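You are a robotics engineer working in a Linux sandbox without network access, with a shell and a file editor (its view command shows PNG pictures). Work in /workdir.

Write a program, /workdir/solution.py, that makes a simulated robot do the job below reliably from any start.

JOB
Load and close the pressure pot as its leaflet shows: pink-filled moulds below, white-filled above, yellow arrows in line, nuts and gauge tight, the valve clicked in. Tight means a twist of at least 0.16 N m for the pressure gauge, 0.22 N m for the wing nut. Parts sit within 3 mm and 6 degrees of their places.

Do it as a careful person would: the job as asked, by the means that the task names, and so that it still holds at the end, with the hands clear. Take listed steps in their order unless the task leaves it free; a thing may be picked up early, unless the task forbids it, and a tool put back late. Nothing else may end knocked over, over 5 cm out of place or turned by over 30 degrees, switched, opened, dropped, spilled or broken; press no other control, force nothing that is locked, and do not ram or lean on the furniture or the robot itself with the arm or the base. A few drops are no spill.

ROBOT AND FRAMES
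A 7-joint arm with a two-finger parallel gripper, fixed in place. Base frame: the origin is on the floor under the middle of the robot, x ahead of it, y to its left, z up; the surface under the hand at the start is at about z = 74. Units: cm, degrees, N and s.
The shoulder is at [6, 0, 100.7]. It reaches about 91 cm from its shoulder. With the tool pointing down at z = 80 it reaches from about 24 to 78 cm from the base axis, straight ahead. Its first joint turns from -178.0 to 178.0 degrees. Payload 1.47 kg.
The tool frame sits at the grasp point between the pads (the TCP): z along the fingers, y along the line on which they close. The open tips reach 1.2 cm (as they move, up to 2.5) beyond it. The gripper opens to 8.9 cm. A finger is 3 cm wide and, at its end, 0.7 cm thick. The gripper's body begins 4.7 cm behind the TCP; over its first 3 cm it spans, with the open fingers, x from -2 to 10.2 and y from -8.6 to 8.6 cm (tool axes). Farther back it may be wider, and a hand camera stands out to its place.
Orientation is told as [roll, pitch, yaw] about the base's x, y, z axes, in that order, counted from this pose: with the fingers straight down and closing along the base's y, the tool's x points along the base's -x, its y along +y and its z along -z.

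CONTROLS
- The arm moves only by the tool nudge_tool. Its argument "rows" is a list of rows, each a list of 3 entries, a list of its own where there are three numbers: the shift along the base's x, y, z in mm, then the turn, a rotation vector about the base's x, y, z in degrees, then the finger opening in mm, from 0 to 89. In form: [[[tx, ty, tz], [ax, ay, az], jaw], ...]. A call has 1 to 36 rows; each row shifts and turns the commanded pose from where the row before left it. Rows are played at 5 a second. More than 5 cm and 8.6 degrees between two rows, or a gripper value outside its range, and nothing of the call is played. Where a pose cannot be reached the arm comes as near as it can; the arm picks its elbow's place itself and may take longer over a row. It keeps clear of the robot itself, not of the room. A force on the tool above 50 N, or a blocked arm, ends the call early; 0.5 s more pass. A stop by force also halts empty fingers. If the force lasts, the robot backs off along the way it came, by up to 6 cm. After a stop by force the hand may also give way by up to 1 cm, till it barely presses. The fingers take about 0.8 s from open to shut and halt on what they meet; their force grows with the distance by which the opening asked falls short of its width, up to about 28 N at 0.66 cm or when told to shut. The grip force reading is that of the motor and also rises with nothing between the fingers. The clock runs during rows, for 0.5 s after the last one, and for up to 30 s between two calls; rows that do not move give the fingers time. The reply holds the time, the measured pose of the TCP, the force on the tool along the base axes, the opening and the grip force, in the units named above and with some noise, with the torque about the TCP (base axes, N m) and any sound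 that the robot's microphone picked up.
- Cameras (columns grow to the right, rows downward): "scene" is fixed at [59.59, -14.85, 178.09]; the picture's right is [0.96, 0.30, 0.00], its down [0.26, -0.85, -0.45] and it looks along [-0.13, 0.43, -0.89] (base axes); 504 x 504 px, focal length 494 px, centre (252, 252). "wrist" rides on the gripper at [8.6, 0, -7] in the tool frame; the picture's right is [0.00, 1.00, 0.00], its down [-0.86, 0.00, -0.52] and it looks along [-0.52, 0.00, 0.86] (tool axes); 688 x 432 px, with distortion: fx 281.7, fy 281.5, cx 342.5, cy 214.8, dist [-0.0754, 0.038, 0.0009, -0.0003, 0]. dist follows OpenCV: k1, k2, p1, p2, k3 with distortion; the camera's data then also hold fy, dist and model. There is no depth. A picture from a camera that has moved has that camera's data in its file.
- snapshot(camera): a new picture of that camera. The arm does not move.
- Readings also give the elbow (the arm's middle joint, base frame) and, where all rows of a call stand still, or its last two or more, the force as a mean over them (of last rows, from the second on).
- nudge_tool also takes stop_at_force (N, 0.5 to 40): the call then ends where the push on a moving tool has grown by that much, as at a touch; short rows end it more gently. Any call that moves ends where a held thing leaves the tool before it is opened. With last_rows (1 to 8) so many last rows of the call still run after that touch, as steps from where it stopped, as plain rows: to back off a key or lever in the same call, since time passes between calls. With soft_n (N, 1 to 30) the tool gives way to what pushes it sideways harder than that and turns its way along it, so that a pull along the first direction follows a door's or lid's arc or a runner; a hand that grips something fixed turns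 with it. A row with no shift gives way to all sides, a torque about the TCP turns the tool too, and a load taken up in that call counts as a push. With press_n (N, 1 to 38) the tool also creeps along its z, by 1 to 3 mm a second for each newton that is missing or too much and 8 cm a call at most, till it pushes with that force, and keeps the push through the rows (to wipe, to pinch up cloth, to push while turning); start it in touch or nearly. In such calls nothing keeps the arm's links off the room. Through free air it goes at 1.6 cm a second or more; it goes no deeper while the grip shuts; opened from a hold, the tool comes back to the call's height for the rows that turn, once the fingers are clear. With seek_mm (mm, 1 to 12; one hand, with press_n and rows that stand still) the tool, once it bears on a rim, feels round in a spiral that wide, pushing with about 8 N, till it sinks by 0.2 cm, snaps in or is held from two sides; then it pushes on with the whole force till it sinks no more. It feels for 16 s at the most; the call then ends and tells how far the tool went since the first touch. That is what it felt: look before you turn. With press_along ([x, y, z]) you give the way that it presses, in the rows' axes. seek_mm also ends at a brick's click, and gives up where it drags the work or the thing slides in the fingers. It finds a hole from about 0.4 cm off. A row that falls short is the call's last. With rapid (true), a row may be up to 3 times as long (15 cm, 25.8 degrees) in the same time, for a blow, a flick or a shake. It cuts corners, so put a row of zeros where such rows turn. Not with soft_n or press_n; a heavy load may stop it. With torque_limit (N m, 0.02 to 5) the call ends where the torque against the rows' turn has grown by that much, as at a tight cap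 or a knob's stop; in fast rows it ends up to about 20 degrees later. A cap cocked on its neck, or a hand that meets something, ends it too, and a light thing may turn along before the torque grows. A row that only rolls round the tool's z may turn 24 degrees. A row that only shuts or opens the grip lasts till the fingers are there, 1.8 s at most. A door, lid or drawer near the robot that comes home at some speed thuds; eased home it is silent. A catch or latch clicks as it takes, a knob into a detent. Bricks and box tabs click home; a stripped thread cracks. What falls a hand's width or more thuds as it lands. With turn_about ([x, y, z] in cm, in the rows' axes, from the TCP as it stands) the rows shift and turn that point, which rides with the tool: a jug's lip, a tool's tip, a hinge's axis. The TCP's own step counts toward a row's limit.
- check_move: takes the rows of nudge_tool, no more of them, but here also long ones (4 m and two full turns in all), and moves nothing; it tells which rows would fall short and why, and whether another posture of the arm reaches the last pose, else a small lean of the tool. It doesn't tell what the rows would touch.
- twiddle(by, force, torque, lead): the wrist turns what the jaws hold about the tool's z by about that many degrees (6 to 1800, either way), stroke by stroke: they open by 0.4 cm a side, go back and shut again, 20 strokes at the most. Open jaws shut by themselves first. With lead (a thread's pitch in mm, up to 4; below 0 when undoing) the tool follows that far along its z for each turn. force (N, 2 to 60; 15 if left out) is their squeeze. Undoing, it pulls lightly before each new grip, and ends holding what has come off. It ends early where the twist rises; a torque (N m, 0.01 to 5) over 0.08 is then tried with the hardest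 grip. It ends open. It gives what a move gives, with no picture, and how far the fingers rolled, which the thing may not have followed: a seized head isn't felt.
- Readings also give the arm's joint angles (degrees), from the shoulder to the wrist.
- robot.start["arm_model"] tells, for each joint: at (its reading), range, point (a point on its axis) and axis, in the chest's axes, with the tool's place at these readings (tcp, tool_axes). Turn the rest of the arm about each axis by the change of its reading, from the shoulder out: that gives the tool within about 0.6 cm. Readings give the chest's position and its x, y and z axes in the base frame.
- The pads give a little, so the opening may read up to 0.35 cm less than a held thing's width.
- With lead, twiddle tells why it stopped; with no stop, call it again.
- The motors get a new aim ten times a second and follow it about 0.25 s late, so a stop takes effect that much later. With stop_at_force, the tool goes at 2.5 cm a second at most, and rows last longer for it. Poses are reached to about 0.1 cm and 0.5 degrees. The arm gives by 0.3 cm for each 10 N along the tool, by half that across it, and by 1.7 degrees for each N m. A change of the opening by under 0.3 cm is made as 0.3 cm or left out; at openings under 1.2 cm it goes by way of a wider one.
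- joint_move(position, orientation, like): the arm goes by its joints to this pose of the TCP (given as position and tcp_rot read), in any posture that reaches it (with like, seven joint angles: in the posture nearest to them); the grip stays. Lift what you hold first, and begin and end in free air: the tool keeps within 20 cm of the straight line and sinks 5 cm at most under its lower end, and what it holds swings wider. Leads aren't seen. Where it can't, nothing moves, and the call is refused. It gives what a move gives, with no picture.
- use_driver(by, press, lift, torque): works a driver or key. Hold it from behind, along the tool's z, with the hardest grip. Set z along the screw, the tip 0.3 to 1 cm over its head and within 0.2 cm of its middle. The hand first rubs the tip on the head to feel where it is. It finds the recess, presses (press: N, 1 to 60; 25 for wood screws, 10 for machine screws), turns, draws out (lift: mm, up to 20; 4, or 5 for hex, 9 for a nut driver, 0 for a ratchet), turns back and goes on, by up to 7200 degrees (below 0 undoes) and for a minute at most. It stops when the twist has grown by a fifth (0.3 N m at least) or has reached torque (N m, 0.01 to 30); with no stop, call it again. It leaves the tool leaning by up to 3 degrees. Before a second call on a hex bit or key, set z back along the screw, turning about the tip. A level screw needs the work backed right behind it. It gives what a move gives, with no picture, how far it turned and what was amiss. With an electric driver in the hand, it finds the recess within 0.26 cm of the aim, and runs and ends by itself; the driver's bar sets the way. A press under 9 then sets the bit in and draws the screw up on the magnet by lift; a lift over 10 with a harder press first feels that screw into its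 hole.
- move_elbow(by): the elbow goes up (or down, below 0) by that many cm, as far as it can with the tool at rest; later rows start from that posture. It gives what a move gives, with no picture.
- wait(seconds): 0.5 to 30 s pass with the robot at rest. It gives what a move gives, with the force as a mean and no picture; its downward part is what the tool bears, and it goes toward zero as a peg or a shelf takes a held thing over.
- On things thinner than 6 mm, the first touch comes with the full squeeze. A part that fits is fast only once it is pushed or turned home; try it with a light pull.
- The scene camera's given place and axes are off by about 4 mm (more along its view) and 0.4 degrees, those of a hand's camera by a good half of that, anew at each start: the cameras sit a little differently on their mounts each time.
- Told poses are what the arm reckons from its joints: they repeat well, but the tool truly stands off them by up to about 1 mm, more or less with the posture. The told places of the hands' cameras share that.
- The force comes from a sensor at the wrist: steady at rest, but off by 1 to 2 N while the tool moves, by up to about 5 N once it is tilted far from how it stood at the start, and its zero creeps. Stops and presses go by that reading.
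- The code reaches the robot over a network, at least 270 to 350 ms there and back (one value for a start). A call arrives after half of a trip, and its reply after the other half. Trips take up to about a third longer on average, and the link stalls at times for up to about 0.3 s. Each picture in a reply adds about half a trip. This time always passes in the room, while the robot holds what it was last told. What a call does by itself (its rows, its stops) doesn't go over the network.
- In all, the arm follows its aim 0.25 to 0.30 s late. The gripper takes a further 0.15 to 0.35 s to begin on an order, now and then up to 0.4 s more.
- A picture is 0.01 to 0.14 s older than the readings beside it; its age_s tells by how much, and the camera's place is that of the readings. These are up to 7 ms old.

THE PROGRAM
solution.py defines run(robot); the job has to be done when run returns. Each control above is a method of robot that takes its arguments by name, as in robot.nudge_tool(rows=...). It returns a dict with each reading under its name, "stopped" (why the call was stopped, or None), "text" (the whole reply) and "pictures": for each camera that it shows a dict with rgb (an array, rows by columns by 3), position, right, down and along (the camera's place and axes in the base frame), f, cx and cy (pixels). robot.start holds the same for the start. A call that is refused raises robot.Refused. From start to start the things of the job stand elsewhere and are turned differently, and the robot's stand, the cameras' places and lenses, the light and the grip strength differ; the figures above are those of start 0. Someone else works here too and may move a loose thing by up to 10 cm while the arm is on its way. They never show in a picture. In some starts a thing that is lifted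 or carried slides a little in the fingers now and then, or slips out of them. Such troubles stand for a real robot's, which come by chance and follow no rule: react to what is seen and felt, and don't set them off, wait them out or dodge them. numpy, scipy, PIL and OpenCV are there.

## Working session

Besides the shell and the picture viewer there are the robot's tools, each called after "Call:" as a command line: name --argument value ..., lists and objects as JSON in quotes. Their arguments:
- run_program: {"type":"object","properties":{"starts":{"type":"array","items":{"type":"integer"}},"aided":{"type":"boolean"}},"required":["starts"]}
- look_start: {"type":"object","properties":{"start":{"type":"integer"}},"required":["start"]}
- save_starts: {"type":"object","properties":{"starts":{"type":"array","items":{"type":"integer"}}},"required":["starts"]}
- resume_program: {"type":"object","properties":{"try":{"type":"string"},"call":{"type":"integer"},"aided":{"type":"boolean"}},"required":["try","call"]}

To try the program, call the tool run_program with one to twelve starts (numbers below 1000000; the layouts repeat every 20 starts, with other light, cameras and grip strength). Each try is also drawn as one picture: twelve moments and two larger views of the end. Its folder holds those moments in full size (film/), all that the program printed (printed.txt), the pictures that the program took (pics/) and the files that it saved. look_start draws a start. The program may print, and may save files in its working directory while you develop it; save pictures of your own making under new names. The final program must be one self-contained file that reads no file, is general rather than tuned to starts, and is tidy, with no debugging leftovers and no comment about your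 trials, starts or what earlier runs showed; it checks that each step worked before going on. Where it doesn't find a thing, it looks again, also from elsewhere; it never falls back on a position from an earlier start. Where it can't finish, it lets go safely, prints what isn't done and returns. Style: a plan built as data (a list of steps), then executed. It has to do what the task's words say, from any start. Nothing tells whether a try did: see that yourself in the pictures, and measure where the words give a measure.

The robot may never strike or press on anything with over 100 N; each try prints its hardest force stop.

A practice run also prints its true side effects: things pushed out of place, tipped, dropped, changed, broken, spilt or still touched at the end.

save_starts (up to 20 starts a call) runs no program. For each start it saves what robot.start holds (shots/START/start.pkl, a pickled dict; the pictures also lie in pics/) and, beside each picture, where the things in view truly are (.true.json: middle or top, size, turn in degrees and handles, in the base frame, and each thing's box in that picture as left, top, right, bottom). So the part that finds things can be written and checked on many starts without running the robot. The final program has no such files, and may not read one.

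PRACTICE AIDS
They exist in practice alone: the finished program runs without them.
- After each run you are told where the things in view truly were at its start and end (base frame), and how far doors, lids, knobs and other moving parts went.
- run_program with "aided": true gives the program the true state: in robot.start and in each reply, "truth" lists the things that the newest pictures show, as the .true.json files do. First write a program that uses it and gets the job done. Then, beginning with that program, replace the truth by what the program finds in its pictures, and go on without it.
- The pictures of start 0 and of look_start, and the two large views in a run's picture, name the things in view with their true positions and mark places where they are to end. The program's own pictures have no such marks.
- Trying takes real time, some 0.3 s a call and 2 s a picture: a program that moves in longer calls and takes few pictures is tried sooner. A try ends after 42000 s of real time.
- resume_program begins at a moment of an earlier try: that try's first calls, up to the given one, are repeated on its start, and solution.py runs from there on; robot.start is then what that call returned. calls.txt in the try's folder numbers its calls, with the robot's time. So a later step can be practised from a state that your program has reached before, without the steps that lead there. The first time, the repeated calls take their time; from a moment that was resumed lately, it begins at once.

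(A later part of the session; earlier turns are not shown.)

```bash
cd /workdir; cat src/5_vision.py src/6_room.py
```

```text
# ---------------------------------------------------------------- seeing

# Each colour as (low, high, softness) of log red/green, log blue/green and log brightness, counted from the table's.
COLOURS = {
    'table': ((-0.008, 0.015, 0.012), (-0.025, 0.02, 0.025), (-0.9, 0.5, 0.2)),
    'steel': ((-0.09, -0.03, 0.02), (0.085, 0.19, 0.03), (-0.9, 0.7, 0.2)),
    'glass': ((-0.08, -0.028, 0.01), (-0.02, 0.045, 0.015), (-0.5, 0.5, 0.2)),
    'white': ((-0.09, 0.0, 0.03), (0.08, 0.2, 0.03), (-0.1, 1.0, 0.15)),
    'grey': ((-0.11, -0.04, 0.04), (0.1, 0.2, 0.04), (-0.6, 0.6, 0.2)),
    'black': ((-0.2, 0.05, 0.06), (0.0, 0.3, 0.08), (-4.0, -0.8, 0.3)),
    'blue': ((-0.6, -0.2, 0.05), (0.38, 0.8, 0.08), (-1.5, 0.4, 0.2)),
    'magenta': ((0.4, 1.4, 0.15), (0.6, 1.6, 0.15), (-1.6, 0.4, 0.2)),
    'fill': ((-0.08, 0.36, 0.06), (0.08, 0.36, 0.05), (-0.3, 1.0, 0.2)),
    'pink': ((0.17, 0.4, 0.06), (0.18, 0.36, 0.06), (-0.4, 0.6, 0.2)),
    'red': ((0.5, 1.4, 0.15), (-0.2, 0.12, 0.08), (-1.6, 0.3, 0.2)),
    'yellow': ((0.0, 0.18, 0.08), (-1.5, -0.4, 0.15), (-0.6, 0.5, 0.2)),
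    'brass': ((0.0, 0.3, 0.1), (-1.3, -0.35, 0.12), (-1.6, 0.5, 0.2)),
    'wood': ((0.14, 0.24, 0.03), (-0.32, -0.15, 0.04), (-1.1, 0.0, 0.2)),
}
# Each edge channel as weights of red, green and blue, scaled so that a clear edge is a step of about 1.
# Shiny metal may be lighter or darker than its surroundings, so any step in either of two channels counts there.
CHANNELS = {
    'blue': [(-3, 0, 3)], 'yellow': [(1.5, 1.5, -3)], 'magenta': [(1.5, -3, 1.5)], 'green': [(-1, 2, -1)],
    'red': [(3, -3, 0)], 'dark': [(-1, -1, -1)], 'light': [(1, 1, 1)], 'paper': [(-10, 0, 10)],
    'glass': [(-30, 25, 5)], 'wood': [(5, 0, -5)], 'shiny': [(0.8, 0.8, 0.8), (-7, 0, 7)],
}


def tones(rgb):
    level = np.log(cv2.GaussianBlur(rgb.astype(np.float32), (0, 0), 0.9) + 8)
    return np.dstack([level[..., 0] - level[..., 1], level[..., 2] - level[..., 1], np.log(np.exp(level).mean(2))])


def table_tone(pictures):
    """The commonest bright colour in the pictures, which is the table's."""
    pixels = np.vstack([tones(picture['rgb'])[:260:2, ::2].reshape(-1, 3) for picture in pictures])
    pixels = pixels[pixels[:, 2] > np.median(pixels[:, 2]) - 0.5]
    counts, reds, blues = np.histogram2d(pixels[:, 0], pixels[:, 1], 200, [(-0.4, 0.6), (-0.7, 0.3)])
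    red, blue = np.unravel_index(cv2.GaussianBlur(counts, (0, 0), 1.5).argmax(), counts.shape)
    return np.median(pixels[length(pixels[:, :2] - [reds[red], blues[blue]]) < 0.025], 0)


class Eye:
    """What is learnt about the wrist camera: the table's colour in it, and how far it sits off its told place."""

    def __init__(self, pictures):
        self.table_tone = table_tone(pictures)
        tint = np.exp([self.table_tone[0], 0, self.table_tone[1]])
        self.table_rgb = (tint / tint.mean() * np.exp(self.table_tone[2]) - 8).astype(np.float32)
        self.mount = np.eye(4)


class View:
    """One picture of the wrist camera."""

    def __init__(self, picture, eye, opening):
        self.picture, self.eye, self.cache = picture, eye, {}
        self.told = shift(*picture['position'])
        axes = np.transpose([picture['right'], picture['down'], picture['along']])
        self.told[:3, :3] = Rotation.from_matrix(axes).as_matrix()
        self.tones = tones(picture['rgb']) - eye.table_tone
        self.open = np.pad(np.ones(np.subtract(self.tones.shape[:2], 6), np.float32), 3)
        self.hide(finger_solids(opening) + BODY[:1], inverse(CAMERA @ eye.mount))

    @property
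    def camera(self):
        return self.told @ self.eye.mount

    def pixels(self, local):
        """Where points given in the camera's axes show in the picture."""
        lens = self.picture
        k1, k2, p1, p2, k3 = lens['dist']
        depth = np.maximum(local[..., 2], 0.01)
        x, y = np.clip(local[..., 0] / depth, -3, 3), np.clip(local[..., 1] / depth, -3, 3)
        r = x * x + y * y
        gain = 1 + r * (k1 + r * (k2 + r * k3))
        return np.stack([lens['cx'] + lens['f'] * (x * gain + 2 * p1 * x * y + p2 * (r + 2 * x * x)),
                         lens['cy'] + lens['fy'] * (y * gain + 2 * p2 * x * y + p1 * (r + 2 * y * y))], -1)

    def project(self, points):
        return self.pixels(carry(inverse(self.camera), points))

    def hide(self, solids, pose):
        """Leaves out the pixels that the solids cover; the pose is given in the camera's axes."""
        covered = np.zeros(self.open.shape, np.uint8)
        for piece in (piece for solid in solids if solid.colour != 'glass' for piece in solid.convex_pieces()):
            corners = self.pixels(carry(pose, piece))
            cv2.fillConvexPoly(covered, cv2.convexHull(np.clip(corners, -2000, 2000).astype(np.int32)), 1)
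        self.open = self.open * (1 - cv2.dilate(covered, np.ones((5, 5))))

    def without(self, things):
        view = copy(self)
        for thing in things:
            view.hide(thing.kind.solids, inverse(self.camera) @ thing.pose)
        return view

    def likeness(self, colour):
        if colour not in self.cache:
            low, high, softness = np.transpose(COLOURS[colour])
            excess = np.maximum(np.maximum(low - self.tones, self.tones - high), 0) / softness
            self.cache[colour] = np.exp(-0.5 * np.sum(excess ** 2, 2)).astype(np.float32)
        return self.cache[colour]

    def share(self, colour, points):
        """How well the points have the colour; None if most of them are hidden."""
        at = self.project(points).T[::-1]
        shown = map_coordinates(self.open, at, order=0)
        return None if shown.mean() < 0.5 else np.average(map_coordinates(self.likeness(colour), at, order=1), weights=shown)

    def steps(self, name, lines):
        """The steps of a channel along bundles of lines in the picture, each across 2.5 pixels."""
        if (name,) not in self.cache:
            layers = [self.picture['rgb'] / self.eye.table_rgb @ np.float32(weights) for weights in CHANNELS[name]]
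            self.cache[name,] = [cv2.GaussianBlur(layer, (0, 0), 1.5 if name == 'glass' else 0.7) for layer in layers]
        profiles = np.array([map_coordinates(layer, np.moveaxis(lines, -1, 0)[::-1], order=1, mode='nearest').mean(2)
                             for layer in self.cache[name,]])
        steps = profiles[..., :-10] - profiles[..., 10:]
        return steps[0] if len(steps) == 1 else np.linalg.norm(steps, axis=0)


@lru_cache(None)
def top_marks(kind, rest):
    """What a resting thing shows from above: for each colour, the points that have it."""
    cell = 0.1 if kind.radius < 5 else 0.2
    solids = [solid for solid in kind.solids if solid.colour]
    skins = [carry(kind.rests[rest] @ shift(*-kind.middle * [1, 1, 0]), solid.skin(0.7 * cell)) for solid in solids]
    points, owner = np.vstack(skins), np.repeat(np.arange(len(skins)), [len(skin) for skin in skins])
    order = np.argsort(points[:, 2], kind='stable')
    half = int((np.abs(points[:, :2]).max() + 2) / cell)
    rows, columns = np.transpose(np.round(points[order, :2] / cell).astype(int) + half)
    top, height = np.full((2 * half + 1,) * 2, -1), np.zeros((2 * half + 1,) * 2)
    top[rows, columns], height[rows, columns] = owner[order], points[order, 2]
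    gap, nearest = distance_transform_edt(~binary_fill_holes(top >= 0), cell, return_indices=True)
    names = np.where(top >= 0, np.array([solid.colour for solid in solids])[top], '')
    names = np.where((gap > 0.2) & (gap < 0.7 + kind.radius / 15), 'table', names)
    height = height[tuple(nearest)]
    spots = np.dstack([(np.indices(top.shape).transpose(1, 2, 0) - half) * cell, height])
    return {name: spots[(names == name) & (height < 8)] for name in np.unique(names) if name}


class TopMap:
    """Several views laid over each other as a map seen from above, for any colour and height."""

    def __init__(self, views, low, high, cell):
        self.views, self.low, self.cell = views, np.array(low[:2], float), cell
        self.spots = np.stack(np.meshgrid(*[np.arange(a, b, cell) for a, b in zip(low[:2], high[:2])], indexing='ij'), -1)
        self.pixels, self.layers = {}, {}

    def layer(self, colour, height):
        if height not in self.pixels:
            points = np.dstack([self.spots, np.full(self.spots.shape[:2], TABLE + height)])
            self.pixels[height] = [view.project(points.reshape(-1, 3)).reshape(self.spots.shape).astype(np.float32)
                                   for view in self.views]
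        if (colour, height) not in self.layers:
            pairs = list(zip(self.views, self.pixels[height]))
            seen = sum(cv2.remap(view.open, at, None, cv2.INTER_LINEAR) for view, at in pairs)
            alike = sum(cv2.remap(view.likeness(colour) * view.open, at, None, cv2.INTER_LINEAR) for view, at in pairs)
            self.layers[colour, height] = (alike + 0.002) / (seen + 0.01)
        return self.layers[colour, height]

    def share(self, colour, points):
        """For each spot of the map, how well the points have the colour if they are put there."""
        half = int(np.abs(points[:, :2]).max() / self.cell) + 1
        index = np.round(points[:, :2] / self.cell).astype(int) + half
        spacing = 0.4 if np.ptp(points[:, 2]) < 3 else 2.0
        levels = np.round(points[:, 2] / spacing) * spacing
        total = 0
        for level in np.unique(levels):
            kernel = np.zeros((2 * half + 1,) * 2, np.float32)
            np.add.at(kernel, tuple(index[levels == level].T), 1 / len(points))
            total = total + cv2.filter2D(self.layer(colour, round(level, 1)), -1, kernel, borderType=cv2.BORDER_CONSTANT)
        return total

    def search(self, kind, rest, count=1, floor=0.0, yaws=None):
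        """The best places for a kind of thing in one of its rests, `floor` over the table, as (score, pose)."""
        lie = kind.rests[rest]
        if yaws is None:
            period = kind.period if lie[2, 2] > 0.9 else 360
            yaws = np.linspace(0, period, int(period / np.clip(150 * self.cell / kind.radius, 3, 15)) + 1, endpoint=False)
        moves = shift(z=floor) @ turn(Z, yaws)
        best, choice = np.zeros(self.spots.shape[:2], np.float32), np.zeros(self.spots.shape[:2], int)
        for index, move in enumerate(moves):
            shares = [self.share(colour, carry(move, points)) for colour, points in top_marks(kind, rest).items()]
            score = np.exp(np.mean(np.log(np.maximum(shares, 0) + 0.01), 0))
            choice[score > best], best = index, np.maximum(best, score)
        found = []
        for _ in range(count):
            spot = np.unravel_index(best.argmax(), best.shape)
            pose = shift(*self.spots[spot], TABLE) @ moves[choice[spot]] @ lie @ shift(*-kind.middle * [1, 1, 0])
            found.append((float(best[spot]), pose))
            best[length(self.spots - self.spots[spot]) < 2.5 + kind.radius / 4] = 0
        return found


Fit = namedtuple('Fit', 'pose support samples')
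Edges = namedtuple('Edges', 'points tangents face_a face_b outward channel')


def solid_edges(solid, spacing):
    """Groups of (points, tangent, one face's normal, the other's, outward direction) along a solid's edges."""
    for line, sign in ((solid.outline, 1), (solid.hole, -1)):
        if line is None:
            continue
        normals = np.c_[sign * outward_normals(line), np.zeros(len(line))]
        flat, side = along_outline(line, spacing)
        top, bottom = (np.c_[flat, np.full(len(flat), z)] for z in (solid.z1, solid.z0))
        wall, run = normals[side], np.cross(Z, normals[side])
        if solid.flat or solid.edge == 'shiny':
            yield top, run, Z, 0 * Z, wall
        if solid.edge == 'shiny':
            yield bottom, run, -Z, 0 * Z, wall
        elif sign < 0 and not solid.flat:
            yield top, run, -wall, 0 * Z, wall
            yield bottom, run, wall, 0 * Z, wall
        if sign > 0 and not solid.flat:
            yield top, run, Z, wall, wall + Z
            yield bottom, run, -Z, wall, wall - Z
            before = np.roll(normals, 1, 0)
            for z in np.arange(solid.z0 + 0.15, solid.z1 - 0.1, spacing):
                yield np.c_[line, np.full(len(line), z)], Z, before, normals, before + normals


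@lru_cache(None)
def edges_of(kind):
    """Samples of a kind's edges. One shows as an outline where just one of its two faces looks at the camera."""
    pieces = []
    for solid in (solid for solid in kind.solids if solid.edge):
        for points, *directions in solid_edges(solid, min(0.6, kind.radius / 12)):
            directions = [np.broadcast_to(d, points.shape) @ solid.frame[:3, :3].T for d in directions]
            points = carry(solid.frame, points)
            bare = np.ones(len(points), bool)
            for other in (other for other in kind.solids if other is not solid and other.colour == solid.colour):
                beside = carry(inverse(other.frame), points + 0.08 * unit(directions[-1]))
                bare &= ~(other.covers(beside[:, :2]) & (beside[:, 2] > other.z0) & (beside[:, 2] < other.z1))
            pieces.append([field[bare] for field in (points, *directions, np.full(len(points), solid.edge))])
    return Edges(*map(np.concatenate, zip(*pieces)))


def trace_edges(kind, pose, view, reach):
    """Looks for each outline sample within `reach` pixels of where the pose puts it.

    Gives the samples, where they were found, the normals of the search and the steps in brightness.
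    """
    edges = edges_of(kind)
    camera = place_of(inverse(pose) @ view.camera)
    sight = camera - edges.points
    shown = np.flatnonzero((np.sum(sight * edges.face_a, 1) > 0) != (np.sum(sight * edges.face_b, 1) > 0))
    for solid in (solid for solid in kind.solids if solid.colour and not solid.ring and solid.z1 - solid.z0 > 0.25):
        shown = shown[~solid.blocks(edges.points[shown], camera)]
    at = view.project(carry(pose, edges.points[shown]))
    free = map_coordinates(view.open, at.T[::-1], order=0) > 0
    shown, at = shown[free], at[free]
    along = unit(view.project(carry(pose, edges.points[shown] + 0.01 * edges.tangents[shown])) - at)
    normals = along[:, ::-1] * [1, -1]
    normals *= np.sign(np.sum((view.project(carry(pose, edges.points[shown] + 0.01 * edges.outward[shown])) - at) * normals, 1))[:, None]
    offsets = np.arange(-reach - 1.5, reach + 1.51, 0.25)
    lines = at[:, None, None] + offsets[:, None, None] * normals[:, None, None] + np.array([-1.2, 0, 1.2])[:, None] * along[:, None, None]
    offsets = offsets[5:-5]
    steps = np.zeros((len(shown), len(offsets)))
    for name in np.unique(edges.channel[shown]):
        steps[edges.channel[shown] == name] = view.steps(name, lines[edges.channel[shown] == name])
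    peak = (steps * (1 - 0.3 * (offsets / reach) ** 2)).argmax(1) if len(shown) else np.zeros(0, int)
    near = np.exp(-0.5 * ((offsets - offsets[peak, None]) / 1.0) ** 2) * np.maximum(steps, 1e-6) ** 4
    found = at + (near @ offsets / near.sum(1))[:, None] * normals
    strength = np.where((peak > 0) & (peak < len(offsets) - 1), steps[np.arange(len(shown)), peak], 0)
    return edges.points[shown], found, normals, np.clip((strength - 0.1) / 0.3, 0, 1)


ON_TABLE = (1.0, 1.0, 0.0, 0.0, 0.0, 10.0)
FREE = (1.0, 1.0, 1.0, 8.0, 8.0, 10.0)
MOUNT_PLAY = (0.3, 0.3, 0.3, 0.3, 0.3, 0.3)


def fit_resting(kind, pose, views, scale=1.0, **options):
    """Fits a thing that rests on a level surface. A nut that lies flat may have rolled, which is left out of its pose."""
    play = scale * np.array(ON_TABLE)
    if kind is not NUT:
        return fit_edges(kind, pose, views, play, **options)
    flat = abs(pose[2, 2]) < 0.2
    pivot = shift(*carry(pose, kind.middle[None])[0]) @ turn(Z, heading(pose[:3, 2]))
    starts = [pivot @ turn(Z, yaw * scale) @ inverse(pivot) @ pose @ turn(Z, roll)
              for yaw, roll in zip(*grid((0, -12, 12), (0, -17, 17) if flat else (0,)))]
    best = max((fit_edges(kind, start, views, play + [0, 0, 0, 4 * flat, 0, 0], pivot, **options) for start in starts),
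               key=lambda fit: fit.support)
    return best._replace(pose=best.pose @ turn(Z, -wrapped(heading(best.pose[2, 1::-1]), 180))) if flat else best


def fit_edges(kind, pose, views, play=ON_TABLE, pivot=None, reaches=(7, 4, 2.5, 2), calibrate=False):
    """Moves the pose till the kind's outlines lie on those in the views.

    `play` tells how far it may shift and turn along the axes of `pivot`; with `calibrate` the camera's mount
    is fitted too. Gives the pose, the share of the outline that the views confirm, and the samples in view.
    """
    pivot = shift(*carry(pose, kind.middle[None])[0]) if pivot is None else pivot
    eye, start = views[0].eye, inverse(pivot) @ pose
    scales = np.r_[play, MOUNT_PLAY if calibrate else ()]
    values = np.zeros(len(scales))

    def apply(values):
        if calibrate:
            eye.mount = small_move(values[6:] * scales[6:])
        return pivot @ small_move(values[:6] * scales[:6]) @ start

    def misses(values, traces):
        pose = apply(values)
        return np.concatenate([np.sum((view.project(carry(pose, points)) - found) * normals, 1)
                               for view, (points, found, normals, _) in zip(views, traces)])

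    for reach in reaches:
        traces = [trace_edges(kind, apply(values), view, reach) for view in views]
        trust = np.concatenate([trace[3] for trace in traces])
        if len(trust) < 8:
            return Fit(pose, 0.0, 0)
        now = misses(values, traces)
        slopes = np.transpose([misses(values + 0.01 * probe, traces) - now for probe in np.eye(len(values))]) / 0.01
        change = np.zeros(len(values))
        for spread in np.geomspace(reach / 2, max(reach / 6, 0.5), 6):
            weights = trust / (1 + ((now + slopes @ change) / spread) ** 2)
            change = -np.linalg.solve((slopes.T * weights) @ slopes + 2 * np.eye(len(values)), (slopes.T * weights) @ now + 2 * values)
        values = values + change
    support = np.mean(trust * (np.abs(misses(values, traces)) < 1.2))
    return Fit(apply(values), float(support), len(trust))


# ---------------------------------------------------------------- free space

class Relief:
    """The heights of the known things over the table, widened by several margins."""

    CELL, STEP = 0.2, 0.125
    CORNER, SIZE = np.array([-50.0, -90.0]), (900, 1100)
    MARGINS = (0.0, 0.3, 0.7, 1.5, 3.0)

    def __init__(self, things):
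        heights = np.zeros(self.SIZE, np.uint8)
        for thing in things:
            points = carry(thing.pose, thing.kind.skin)
            levels = np.clip(np.round((points[:, 2] - TABLE) / self.STEP), 1, 220).astype(np.uint8)
            np.maximum.at(heights, self.cells(points), levels)
        self.layers = []
        for margin in self.MARGINS:
            size = 2 * int(np.ceil(margin / self.CELL)) + 1
            wide = cv2.dilate(heights, cv2.getStructuringElement(cv2.MORPH_ELLIPSE, (size, size)))
            self.layers.append(np.where(wide > 0, wide + np.uint8(margin / self.STEP), 0))

    def cells(self, points):
        index = ((points[..., :2] - self.CORNER) / self.CELL).astype(np.int32)
        return np.clip(index[..., 0], 0, self.SIZE[0] - 1), np.clip(index[..., 1], 0, self.SIZE[1] - 1)

    def margin(self, points):
        """The widest margin that each set of points (n, m, 3) keeps; -1 where it would touch."""
        result = np.full(len(points), -1.0)
        cells, levels = self.cells(points), (points[..., 2] - TABLE) / self.STEP
        for margin, layer in zip(self.MARGINS, self.layers):
            result[np.all(levels > layer[cells] + 0.7, 1)] = margin
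        return result


BALL = np.vstack([[0, 0, -1.0], np.c_[circle(0.7)[::3], np.full(8, -0.7)], np.c_[circle(1.0)[::2], np.zeros(12)]])


def link_points(chain, joints):
    """Points under the wrist and the forearm."""
    places = chain.forward(joints)[1]
    centres = np.stack([places[:, 6], places[:, 5], (places[:, 5] * 2 + places[:, 3]) / 3], 1)
    return (centres[:, :, None] + 5.5 * BALL).reshape(len(joints), -1, 3)


class Mover:
    """Moves the hand through the free space over the table."""

    def __init__(self, arm):
        self.arm, self.chain = arm, arm.chain

    def rate(self, poses, hand, relief):
        """The margin that the arm keeps at each pose, its joint angles there and their degrees to spare."""
        joints, spare = self.chain.solve(poses)
        margin = np.full(len(poses), -1.0)
        for batch in np.array_split(np.flatnonzero(spare > 8), len(poses) // 400 + 1):
            if len(batch):
                points = np.concatenate([carry(poses[batch], hand), link_points(self.chain, joints[batch])], 1)
                margin[batch] = relief.margin(points)
        return margin, joints, spare

    def ascents(self, pose, joints, heights):
        """For each height, a pose over this one that the arm reaches (drawn in if need be), or None."""
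        level, pull = grid(heights, [0, 3, 6, 10, 15])
        inward = unit((self.chain.shoulder - place_of(pose)) * [1, 1, 0])
        poses = shift(pull * inward[0], pull * inward[1], np.maximum(level - pose[2, 3], 0)) @ pose
        solved, spare = self.chain.solve(poses, joints)
        good = (spare > 3).reshape(len(heights), -1)
        first = np.arange(len(heights)) * good.shape[1] + good.argmax(1)
        return [(poses[i], solved[i]) if ok else None for i, ok in zip(first, good.any(1))]

    def way_up(self, pose, top):
        """Poses from a low pose to one over it, straight up at first."""
        knee = raised(pose, min(top[2, 3] - pose[2, 3], 3.0))
        legs = [self.arm.steps_to(a, b, 2.0) for a, b in ((pose, knee), (knee, top)) if apart(a, b) > 0.01]
        return np.concatenate([[pose]] + legs)

    def route(self, goal, relief, body):
        """The lowest way up, across by the joints, and down on which the points `body` keep well clear."""
        joints, spare = self.chain.solve(goal[None])
        if spare[0] < 0:
            raise Trouble('the place is out of reach')
        heights, best = TABLE + np.arange(8, 40, 2.0), None
        for up, down in zip(self.ascents(self.arm.aim, self.arm.joints, heights), self.ascents(goal, joints[0], heights)):
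            if up is None or down is None:
                continue
            rise, fall = self.way_up(self.arm.aim, up[0]), self.way_up(goal, down[0])
            path = np.linspace(up[1], down[1], int(np.abs(up[1] - down[1]).max() / 2) + 8)
            points = np.concatenate([carry(self.chain.forward(path)[0], body), link_points(self.chain, path)], 1)
            margin = min(relief.margin(points).min(), points[..., 2].min() - TABLE)
            slanted = [pose for way in (rise, fall) for pose in way if length(place_of(pose - way[0])[:2]) > 0.1]
            if slanted:
                margin = min(margin, 2 * relief.margin(carry(np.array(slanted), body)).min())
            if best is None or margin > best[0]:
                best = margin, rise[1:], down, fall[-2::-1]
            if margin >= 1.5:
                break
        if best is None or best[0] < 0.3:
            raise Trouble('there is no free way for the arm')
        return best[1:]

    def travel(self, goal, relief, opening=None, load=None):
        """Takes the hand to the goal: empty, with the jaws going to `opening`, or with the points `load` in it."""
        arm = self.arm
        body = hand_skin(round(arm.width, 1) if opening is None else max(opening, arm.jaw))
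        rise, (top, joints), fall = self.route(goal, relief, body if load is None else np.vstack([body, load]))
        done = arm.follow(rise)
        if done and opening is not None and opening > arm.jaw:
            arm.set_jaw(opening)
        done = done and arm.swing(top, joints)
        if done and opening is not None and opening < arm.jaw:
            arm.set_jaw(opening)
        if not (done and arm.follow(fall, stop_at_force=12)):
            raise Trouble(arm.stopped)

    def viewpoint(self, target, distance, relief, slant=0, side=0):
        """A free pose from which the wrist camera sees the target, about `slant` degrees off the vertical
        and turned about `side` degrees from the outward direction."""
        outward = heading(target - self.chain.shoulder)
        yaw, lean, scale = grid(np.arange(-150, 151, 15), [-30, -15, 0, 15, 30], [1, 1.2, 1.5])
        poses = turn(Z, outward + 180 + yaw) @ turn(Y, 31 - lean) @ HAND_DOWN
        cameras = poses @ CAMERA
        poses[:, :3, 3] = target - cameras[:, :3, 2] * distance * scale[:, None] - place_of(cameras)
        margin, _, spare = self.rate(poses, hand_skin(WIDE_OPEN), relief)
        cost = np.abs(yaw - side) / 60 + np.abs(lean - slant) / 20 + 4 * (scale - 1) + 10 / np.maximum(spare, 1)
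        cost[(margin < 3) | (poses[:, 2, 3] < TABLE + 5)] = np.inf
        if not np.isfinite(cost.min()):
            raise Trouble('there is no place to look from')
        return poses[cost.argmin()]
```

```bash
cd /workdir; cat src/7_planner.py src/8_scene.py src/9_hand.py
```

```text
# ---------------------------------------------------------------- choosing grips

Carry = namedtuple('Carry', 'cost grip goal final')
CARRY_COST = 3.0


class Planner:
    """Finds how to bring a part to its seat: at once, or by putting it down and taking it anew."""

    def __init__(self, mover):
        self.mover = mover

    def grip_costs(self, grips, poses, relief):
        """The cost of each grip (columns) on a part at each pose (rows); infinite where it can't be done."""
        tools = poses[:, None] @ np.array([grip.pose for grip in grips])
        usable = (tools[..., 2, 2] < -0.42) & (np.abs(tools[..., 2, 1]) < 0.3)
        costs = np.full(usable.shape, np.inf)
        openings = np.array([grip.opening for grip in grips])
        for opening in np.unique(openings):
            chosen = usable & (openings == opening)
            if chosen.any():
                margin, joints, spare = self.mover.rate(tools[chosen], hand_skin(opening), relief)
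                tight = np.interp(margin, Relief.MARGINS, (3.0, 1.0, 0.3, 0.0, 0.0))
                awkward = 12 / np.maximum(spare, 1) + np.abs(joints[:, 4]) / 120
                costs[chosen] = np.where(margin < 0, np.inf, tight + awkward)
        return costs

    def free_spots(self, kind, relief, table):
        """A few roomy spots on the table, well within reach."""
        points = np.c_[tuple(grid(np.arange(-20, 80, 2.0), np.arange(-60, 80, 2.0)))]
        reach = length(points - self.mover.chain.shoulder[:2])
        depth = np.array([cv2.pointPolygonTest(table, point.tolist(), True) for point in points])
        low, tall = (cv2.distanceTransform((relief.layers[0] * relief.STEP <= height).astype(np.uint8), cv2.DIST_L2, 3)
                     [relief.cells(points)] * relief.CELL for height in (0, 4))
        worth = np.minimum(low, 9) + np.minimum(tall, 20) / 2 + np.minimum(depth, 10) - np.abs(reach - 52) / 3
        worth[(low < kind.radius + 1) | (depth < kind.radius * 0.7)] = -np.inf
        spots = []
        while len(spots) < 3 and np.isfinite(worth.max()):
            spots.append(points[worth.argmax()])
            worth[length(points - spots[-1]) < 7] = -np.inf
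        return spots

    def relocation(self, thing, relief, table):
        """A carry that only brings a thing to a roomy spot, lying as it does, if need be in a rough grip."""
        kind, middle = thing.kind, thing.middle
        floor = carry(thing.pose, kind.skin)[:, 2].min()
        lie = shift(-middle[0], -middle[1], -floor) @ thing.pose
        grips = list(kind.grips)
        if kind.radius < 3.5:
            grips += pinches((0, 0, 1.1), 0.0, round(2 * kind.radius + 0.7, 1), ALL_ROUND, (0, 20, 35, 50, 62), 0.95, lie,
                             cost=3, final=False)
        stages = [shift(*spot, TABLE) @ turn(Z, np.arange(0, 360, 20)) @ lie for spot in self.free_spots(kind, relief, table)]
        if not stages:
            raise Trouble('there is no room on the table')
        stages = np.concatenate(stages)
        costs = (self.grip_costs(grips, thing.pose[None], relief) + self.grip_costs(grips, stages, relief)
                 + [grip.cost for grip in grips])
        goal, grip = np.unravel_index(costs.argmin(), costs.shape)
        if not np.isfinite(costs[goal, grip]):
            raise Trouble(f'there is no way to take hold of the {kind.name}')
        return Carry(costs[goal, grip], grips[grip], stages[goal], False)

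    def next_carry(self, thing, seats, relief, table):
        """The first carry of the cheapest way from where the thing lies to one of the poses `seats`."""
        kind = thing.kind
        own = np.array([grip.cost for grip in kind.grips]) + CARRY_COST
        here = self.grip_costs(kind.grips, thing.pose[None], relief)[0] + own
        seated = self.grip_costs(kind.grips, seats, relief) + [0 if grip.final else np.inf for grip in kind.grips]
        options = [(here + seated, seats, True)]
        spots = self.free_spots(kind, relief, table) if (here + seated).min() > 3 * CARRY_COST else []
        if spots:
            stages = np.concatenate([shift(*spot, TABLE) @ turn(Z, np.arange(0, 360, 20)) @ rest @ shift(*-kind.middle * [1, 1, 0])
                                     for spot in spots for rest in kind.stages])
            staged = self.grip_costs(kind.grips, stages, relief)
            to_go = (staged + own + seated.min(0)).min(1)
            for _ in range(2):
                to_go = np.minimum(to_go, (staged + own + (staged + to_go[:, None]).min(0)).min(1))
            options.append((here + staged + to_go[:, None], stages, False))
        costs, goals, final = min(options, key=lambda option: option[0].min())
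        goal, grip = np.unravel_index(costs.argmin(), costs.shape)
        if not np.isfinite(costs[goal, grip]):
            return self.relocation(thing, relief, table)
        return Carry(costs[goal, grip], kind.grips[grip], goals[goal], final)


# ---------------------------------------------------------------- keeping track of things

INVENTORY = ((BASE, 1), (LEAFLET, 1), (LID, 1), (SHELF, 1), (SEAL, 1), (BARREL, 1), (MOULD, 4), (GAUGE, 1), (VALVE, 1),
             (NUT, 4), (BLOCK, 1))
WORK_AREA = (-25, -60), (105, 100)
IN_BLOCK = 0.9


class Scene:
    """Where things are, and the looking that keeps this true."""

    def __init__(self, arm, mover):
        self.arm, self.mover, self.eye, self.table = arm, mover, None, None
        self.things = [Thing(kind) for kind, count in INVENTORY for _ in range(count)]
        self.base = self.things[0]
        self.base.seat = BASE_SEAT

    def known(self, *left_out):
        return [thing for thing in self.things if thing.pose is not None and thing not in left_out]

    def loose(self, kind):
        return [thing for thing in self.things if thing.kind is kind and not thing.seat]

    def pot(self):
        return [thing for thing in self.things if thing.seat]

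    def occupant(self, seat):
        return next((thing for thing in self.things if thing.seat is seat), None)

    def seat_pose(self, seat):
        """Where a seat is, also while its support is still missing."""
        support = self.occupant(seat.support)
        return (support.pose if support else self.seat_pose(seat.support)) @ seat.place

    def relief(self, *left_out):
        return Relief(self.known(*left_out))

    def view(self):
        return View(self.arm.picture(), self.eye, self.arm.width)

    def look(self, target, distance, slant=0, side=0):
        """Takes the empty hand to where its camera sees the target."""
        relief = self.relief()
        self.mover.travel(self.mover.viewpoint(target, distance, relief, slant, side), relief, opening=WIDE_OPEN)
        return self.view()

    def overview(self, reach=51, bearing=0):
        """Pictures of the whole table, from an arc high over it."""
        pictures = []
        for angle in np.arange(-30, 96, 25) + bearing:
            pose = (shift(*self.mover.chain.shoulder[:2]) @ turn(Z, angle) @ shift(reach, 0, TABLE + 32)
                    @ turn(Z, 180) @ turn(Y, 31) @ HAND_DOWN)
            self.mover.travel(pose, self.relief(), opening=WIDE_OPEN)
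            pictures.append(self.arm.picture())
        self.eye = self.eye or Eye(pictures)
        return [View(picture, self.eye, WIDE_OPEN) for picture in pictures]

    def search_table(self, wanted):
        """Finds the wanted things anywhere on the table, looking again from elsewhere if need be."""
        for reach, bearing in ((51, 0), (60, 12), (42, -12)):
            wanted = self.find(wanted, self.overview(reach, bearing), *WORK_AREA, 0.4)
            if not wanted:
                break
        return wanted

    def taken(self, candidate, others):
        """Whether another thing is known to be where the candidate would be."""
        return any(length(carry(other.pose, other.kind.rough_skin)[:, :2] - candidate.middle[:2]).min() < 0.7
                   for other in others if {candidate.kind, other.kind} != {GAUGE, BLOCK})

    def settle(self, kind, pose, views):
        """Fits a thing that rests on the table, or a gauge that may stand in the drilled block."""
        floors = (0, IN_BLOCK) if kind is GAUGE and pose[2, 2] > 0.9 else (0,)
        fits = [fit_resting(kind, raised(pose, floor), views, reaches=(5, 3, 2, 2)) for floor in floors]
        return max(fits, key=lambda fit: fit.support)

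    def find(self, wanted, views, low, high, cell):
        """Looks for the wanted things in a part of the table, and gives those that are not there."""
        top, missing = TopMap(views, low, high, cell), list(wanted)
        for kind, count in INVENTORY:
            if not any(thing.kind is kind for thing in missing) or kind is LEAFLET and self.base in missing:
                continue
            yaws = heading(self.base.middle - self.mover.chain.shoulder) + np.arange(-60, 61, 3) if kind is LEAFLET else None
            candidates = []
            for rest in range(len(kind.rests)):
                for score, pose in top.search(kind, rest, count + 2, yaws=yaws):
                    if score > 0.15:
                        fit = self.settle(kind, pose, views)
                        candidates.append((score * fit.support * min(fit.samples / 60, 1), Thing(kind, fit.pose)))
            for worth, candidate in sorted(candidates, key=lambda pair: -pair[0]):
                seekers = [thing for thing in missing if thing.kind is kind]
                if seekers and worth > (0.44 if kind is NUT else 0.22) and not self.taken(candidate, self.known(*missing)):
                    thing = min(seekers, key=lambda t: 0 if t.pose is None else length(t.middle - candidate.middle))
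                    self.adopt(thing, candidate.pose, views)
                    missing.remove(thing)
        return missing

    def adopt(self, thing, pose, views):
        if thing.pose is None or apart(thing.pose, pose) > 1:
            thing.pinkness = 0.0
        thing.pose = pose
        if thing.kind is MOULD:
            fills = carry(pose, np.vstack([np.c_[circle(0.6, 0, y), np.full(24, 1.6)] for y in FILLS]))
            thing.pinkness = max([thing.pinkness] + [view.share('pink', fills) or 0 for view in views])

    def survey(self):
        """Finds all things, and the part of the table that they span."""
        missing = [thing for thing in self.search_table(self.things) if thing.kind is not BLOCK]
        if missing:
            raise Trouble('could not find: ' + ', '.join(thing.kind.name for thing in missing))
        points = np.vstack([carry(thing.pose, thing.kind.rough_skin) for thing in self.known()])
        self.table = cv2.convexHull(points[points[:, 2] < TABLE + 2, :2].astype(np.float32))

    def calibrate(self):
        """Measures the base from several sides, and with it how the camera sits on the hand."""
        for _ in range(3):
            self.locate(self.base)
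            views = [self.look(place_of(self.base.pose) + 2 * Z, distance, slant, side) for slant, side, distance in
                     ((0, 0, 27), (30, -90, 27), (30, 90, 27), (-15, 45, 25), (30, 0, 24))]
            fit = fit_edges(BASE, self.base.pose, views, (1, 1, 0.1, 0.1, 0.1, 10), None, (8, 6, 4, 2.5, 2, 2), True)
            if fit.support > 0.8:
                self.base.pose = fit.pose
                return
            self.eye.mount = np.eye(4)
        raise Trouble('could not measure the base')

    def gone(self, thing, view):
        """Whether the view shows that a thing is no longer where it was."""
        view = view.without(other for other in self.known(thing) if other.middle[2] > thing.middle[2] + 0.3)
        if view.share('table', thing.middle[None]) is None:
            return False
        fit = fit_resting(thing.kind, thing.pose, [view], 0.5, reaches=(6, 3, 2))
        return fit.samples > 30 and fit.support < 0.25

    def locate(self, thing):
        """Measures a loose thing from close by, and makes sure of its neighbours. Searches if it has moved."""
        for side in (0, 60, -60, 30):
            expected = thing.middle
            view = self.look(expected, 16 + 0.9 * thing.kind.radius, abs(side) / 4, side)
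            near = [other for other in self.known(thing) if length(other.middle - expected) < 14 + other.kind.radius]
            moved = [other for other in near if not other.seat and other.kind is not LEAFLET and self.gone(other, view)]
            span = 12 + thing.kind.radius
            missing = self.find([thing] + moved, [view], expected - span, expected + span, 0.2)
            if missing:
                missing = self.search_table(missing)
                if thing in missing:
                    break
            elif length(thing.middle - expected) < 3:
                return
        raise Trouble(f'could not find the {thing.kind.name}')

    def uncovered(self, thing, views):
        """The views without what stands higher than a thing."""
        higher = [other for other in self.known(thing) if other.kind is not LEAFLET and other.pose[2, 3] > thing.pose[2, 3] + 0.3]
        return [view.without(higher) for view in views]

    def move_pot(self, part, pose):
        """Notes a new pose of one part of the pot; after more than a slight change the others go along."""
        change = pose @ inverse(part.pose)
        for thing in self.pot() if apart(pose, part.pose) > 0.25 else [part]:
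            thing.pose = change @ thing.pose

    def track_pot(self, seat, views):
        """Brings the pose of a seat's support up to date. False if the views don't show it there."""
        support = self.occupant(seat.support)
        fit = fit_resting(support.kind, support.pose, self.uncovered(support, views), 0.25)
        if fit.support < 0.4:
            return fit.samples < 40
        self.move_pot(support, fit.pose)
        return True

    def inspect(self, thing, seat):
        """Measures a part in the pot from two sides."""
        views = [self.look(thing.middle, 17 + thing.kind.radius, 25, side) for side in (-60, 60)]
        if not self.track_pot(seat, views):
            raise Trouble('the pot has moved')
        return fit_edges(MOULD_IN_TRAY if thing.kind is MOULD else thing.kind, thing.pose, self.uncovered(thing, views), FREE)


# ---------------------------------------------------------------- handling parts

IN_HAND = (0.1, 0.03, 0.1, 1.0, 4.0, 1.0)


class Hand:
    """Picks parts up, carries them and puts them down. `hold` is the held part's pose in the tool's axes."""

    def __init__(self, scene):
        self.scene, self.arm, self.mover = scene, scene.arm, scene.mover
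        self.thing = self.grip = self.hold = None
        self.doubted = np.eye(4)

    def headroom(self, thing, tool, opening):
        """How far the tool has to rise from a pose for the fingertips to pass over the thing."""
        return carry(thing.pose, thing.kind.rough_skin)[:, 2].max() + 1.0 - carry(tool, hand_skin(opening))[:, 2].min()

    def pick(self, thing, grip):
        """Takes the thing and lifts it a little. False if it is no longer there when the hand arrives."""
        arm, scene = self.arm, self.scene
        height = self.headroom(thing, thing.pose @ grip.pose, grip.opening)
        self.mover.travel(raised(thing.pose @ grip.pose, height), scene.relief(), opening=grip.opening)
        fit = fit_resting(thing.kind, thing.pose, scene.uncovered(thing, [scene.view()]), 0.3)
        if fit.support > 0.55:
            thing.pose = fit.pose
        elif fit.samples > 20 and fit.support < 0.35 and apart(self.doubted, thing.pose) > 0.5:
            self.doubted = thing.pose
            return False
        tool = thing.pose @ grip.pose
        self.reach_down(tool, height, grip)
        arm.set_jaw(grip.squeeze)
        arm.rest()
        if arm.width < max(0.3, grip.width - 0.6) or grip.width and arm.width > grip.width + 0.5:
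            raise Trouble(f'the fingers did not close properly on the {thing.kind.name}')
        self.thing, self.grip = thing, grip
        self.hold = inverse(raised(tool, arm.pose[2, 3] - tool[2, 3])) @ thing.pose
        arm.go(raised(arm.aim, 2.0), 0.5, stop_at_force=20)
        self.check_grip()
        return True

    def reach_down(self, tool, height, grip):
        """Lowers the open fingers to a grip. For one just over the table they feel for the table first."""
        arm = self.arm
        opened, closed = (carry(tool, hand_skin(opening))[:, 2].min() - TABLE for opening in (grip.opening, grip.width or 2.0))
        feel = closed < 0.2
        arm.close_in(raised(tool, height - 0.7))
        arm.close_in(raised(tool, -opened - 0.25 if feel else 0), 0.15 if feel else 0.3, stop_at_force=3 if feel else 6)
        if arm.pose[2, 3] - tool[2, 3] > 0.3:
            raise Trouble('the fingers met something on their way down')
        if feel:
            arm.go(raised(arm.aim, opened - closed + 0.03))

    def check_grip(self):
        self.thing.pose = self.arm.pose @ self.hold
        if 'left the tool' in self.arm.text or self.arm.width < max(0.3, self.grip.width - 0.7):
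            thing, self.thing = self.thing, None
            raise Trouble(f'the {thing.kind.name} slipped out')

    def sight(self):
        """Measures how the part sits in the fingers, and gives the view."""
        self.check_grip()
        view, thing = self.scene.view(), self.thing
        fit = fit_edges(thing.kind, thing.pose, [view], IN_HAND, self.arm.pose @ shift(z=tip_reach(self.arm.width) - 0.6))
        if fit.support > 0.45:
            thing.pose, self.hold = fit.pose, inverse(self.arm.pose) @ fit.pose
        return view

    def bring(self, pose):
        """Carries the part to a pose."""
        self.mover.travel(pose @ inverse(self.hold), self.scene.relief(self.thing), load=carry(self.hold, self.thing.kind.rough_skin))

    def lower(self, pose, clear, beyond):
        """Lowers the part till it touches, between `clear` over the pose and `beyond` under it. Gives how high it stands."""
        self.arm.close_in(raised(pose, clear) @ inverse(self.hold), 0.3, stop_at_force=4)
        if not self.arm.stopped:
            self.arm.close_in(raised(pose, -beyond) @ inverse(self.hold), 0.15, stop_at_force=4)
        self.check_grip()
        return self.thing.pose[2, 3] - pose[2, 3]

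    def let_go(self):
        thing, self.thing = self.thing, None
        self.arm.set_jaw(self.grip.opening)
        self.arm.go(raised(self.arm.aim, max(1.0, self.headroom(thing, self.arm.pose, self.grip.opening))), 1.0)

    def set_down(self, pose):
        """Puts the part on the table."""
        self.bring(raised(pose, 1.5))
        self.lower(pose, 0.7, 0.8)
        self.let_go()

    def fit_in(self, pose, seat):
        """Puts the part into a seat, lining the two up in the camera's picture."""
        in_seat = inverse(self.scene.seat_pose(seat)) @ pose
        self.sight()
        self.bring(raised(pose, seat.depth + 0.9))
        for _ in range(3):
            pose = self.line_up(seat, in_seat)
            if self.lower(pose, seat.depth + 0.3, 0.45) < 0.17 or self.feel_in(pose) < 0.17:
                return self.let_go()
            self.arm.go(raised(self.arm.aim, pose[2, 3] + seat.depth + 0.9 - self.thing.pose[2, 3]), 0.5)
        raise Trouble(f'the {seat.kind.name} does not go into its place')

    def line_up(self, seat, in_seat):
        """Brings the part right over its seat, and gives the pose in which it is to end."""
        for _ in range(3):
            if not self.scene.track_pot(seat, [self.sight()]):
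                raise Trouble('the pot has moved')
            pose = self.scene.seat_pose(seat) @ in_seat
            hover = raised(pose, seat.depth + 0.9)
            if apart(hover, self.thing.pose) < 0.25:
                break
            self.arm.close_in(hover @ inverse(self.hold), 0.5, stop_at_force=6)
        return pose

    def feel_in(self, pose):
        """Feels round for the way in. Gives how high the part then stands."""
        self.arm.follow([self.arm.aim] * 5, press_n=8, seek_mm=3, press_along=[0, 0, -1])
        self.check_grip()
        return self.thing.pose[2, 3] - pose[2, 3]
```

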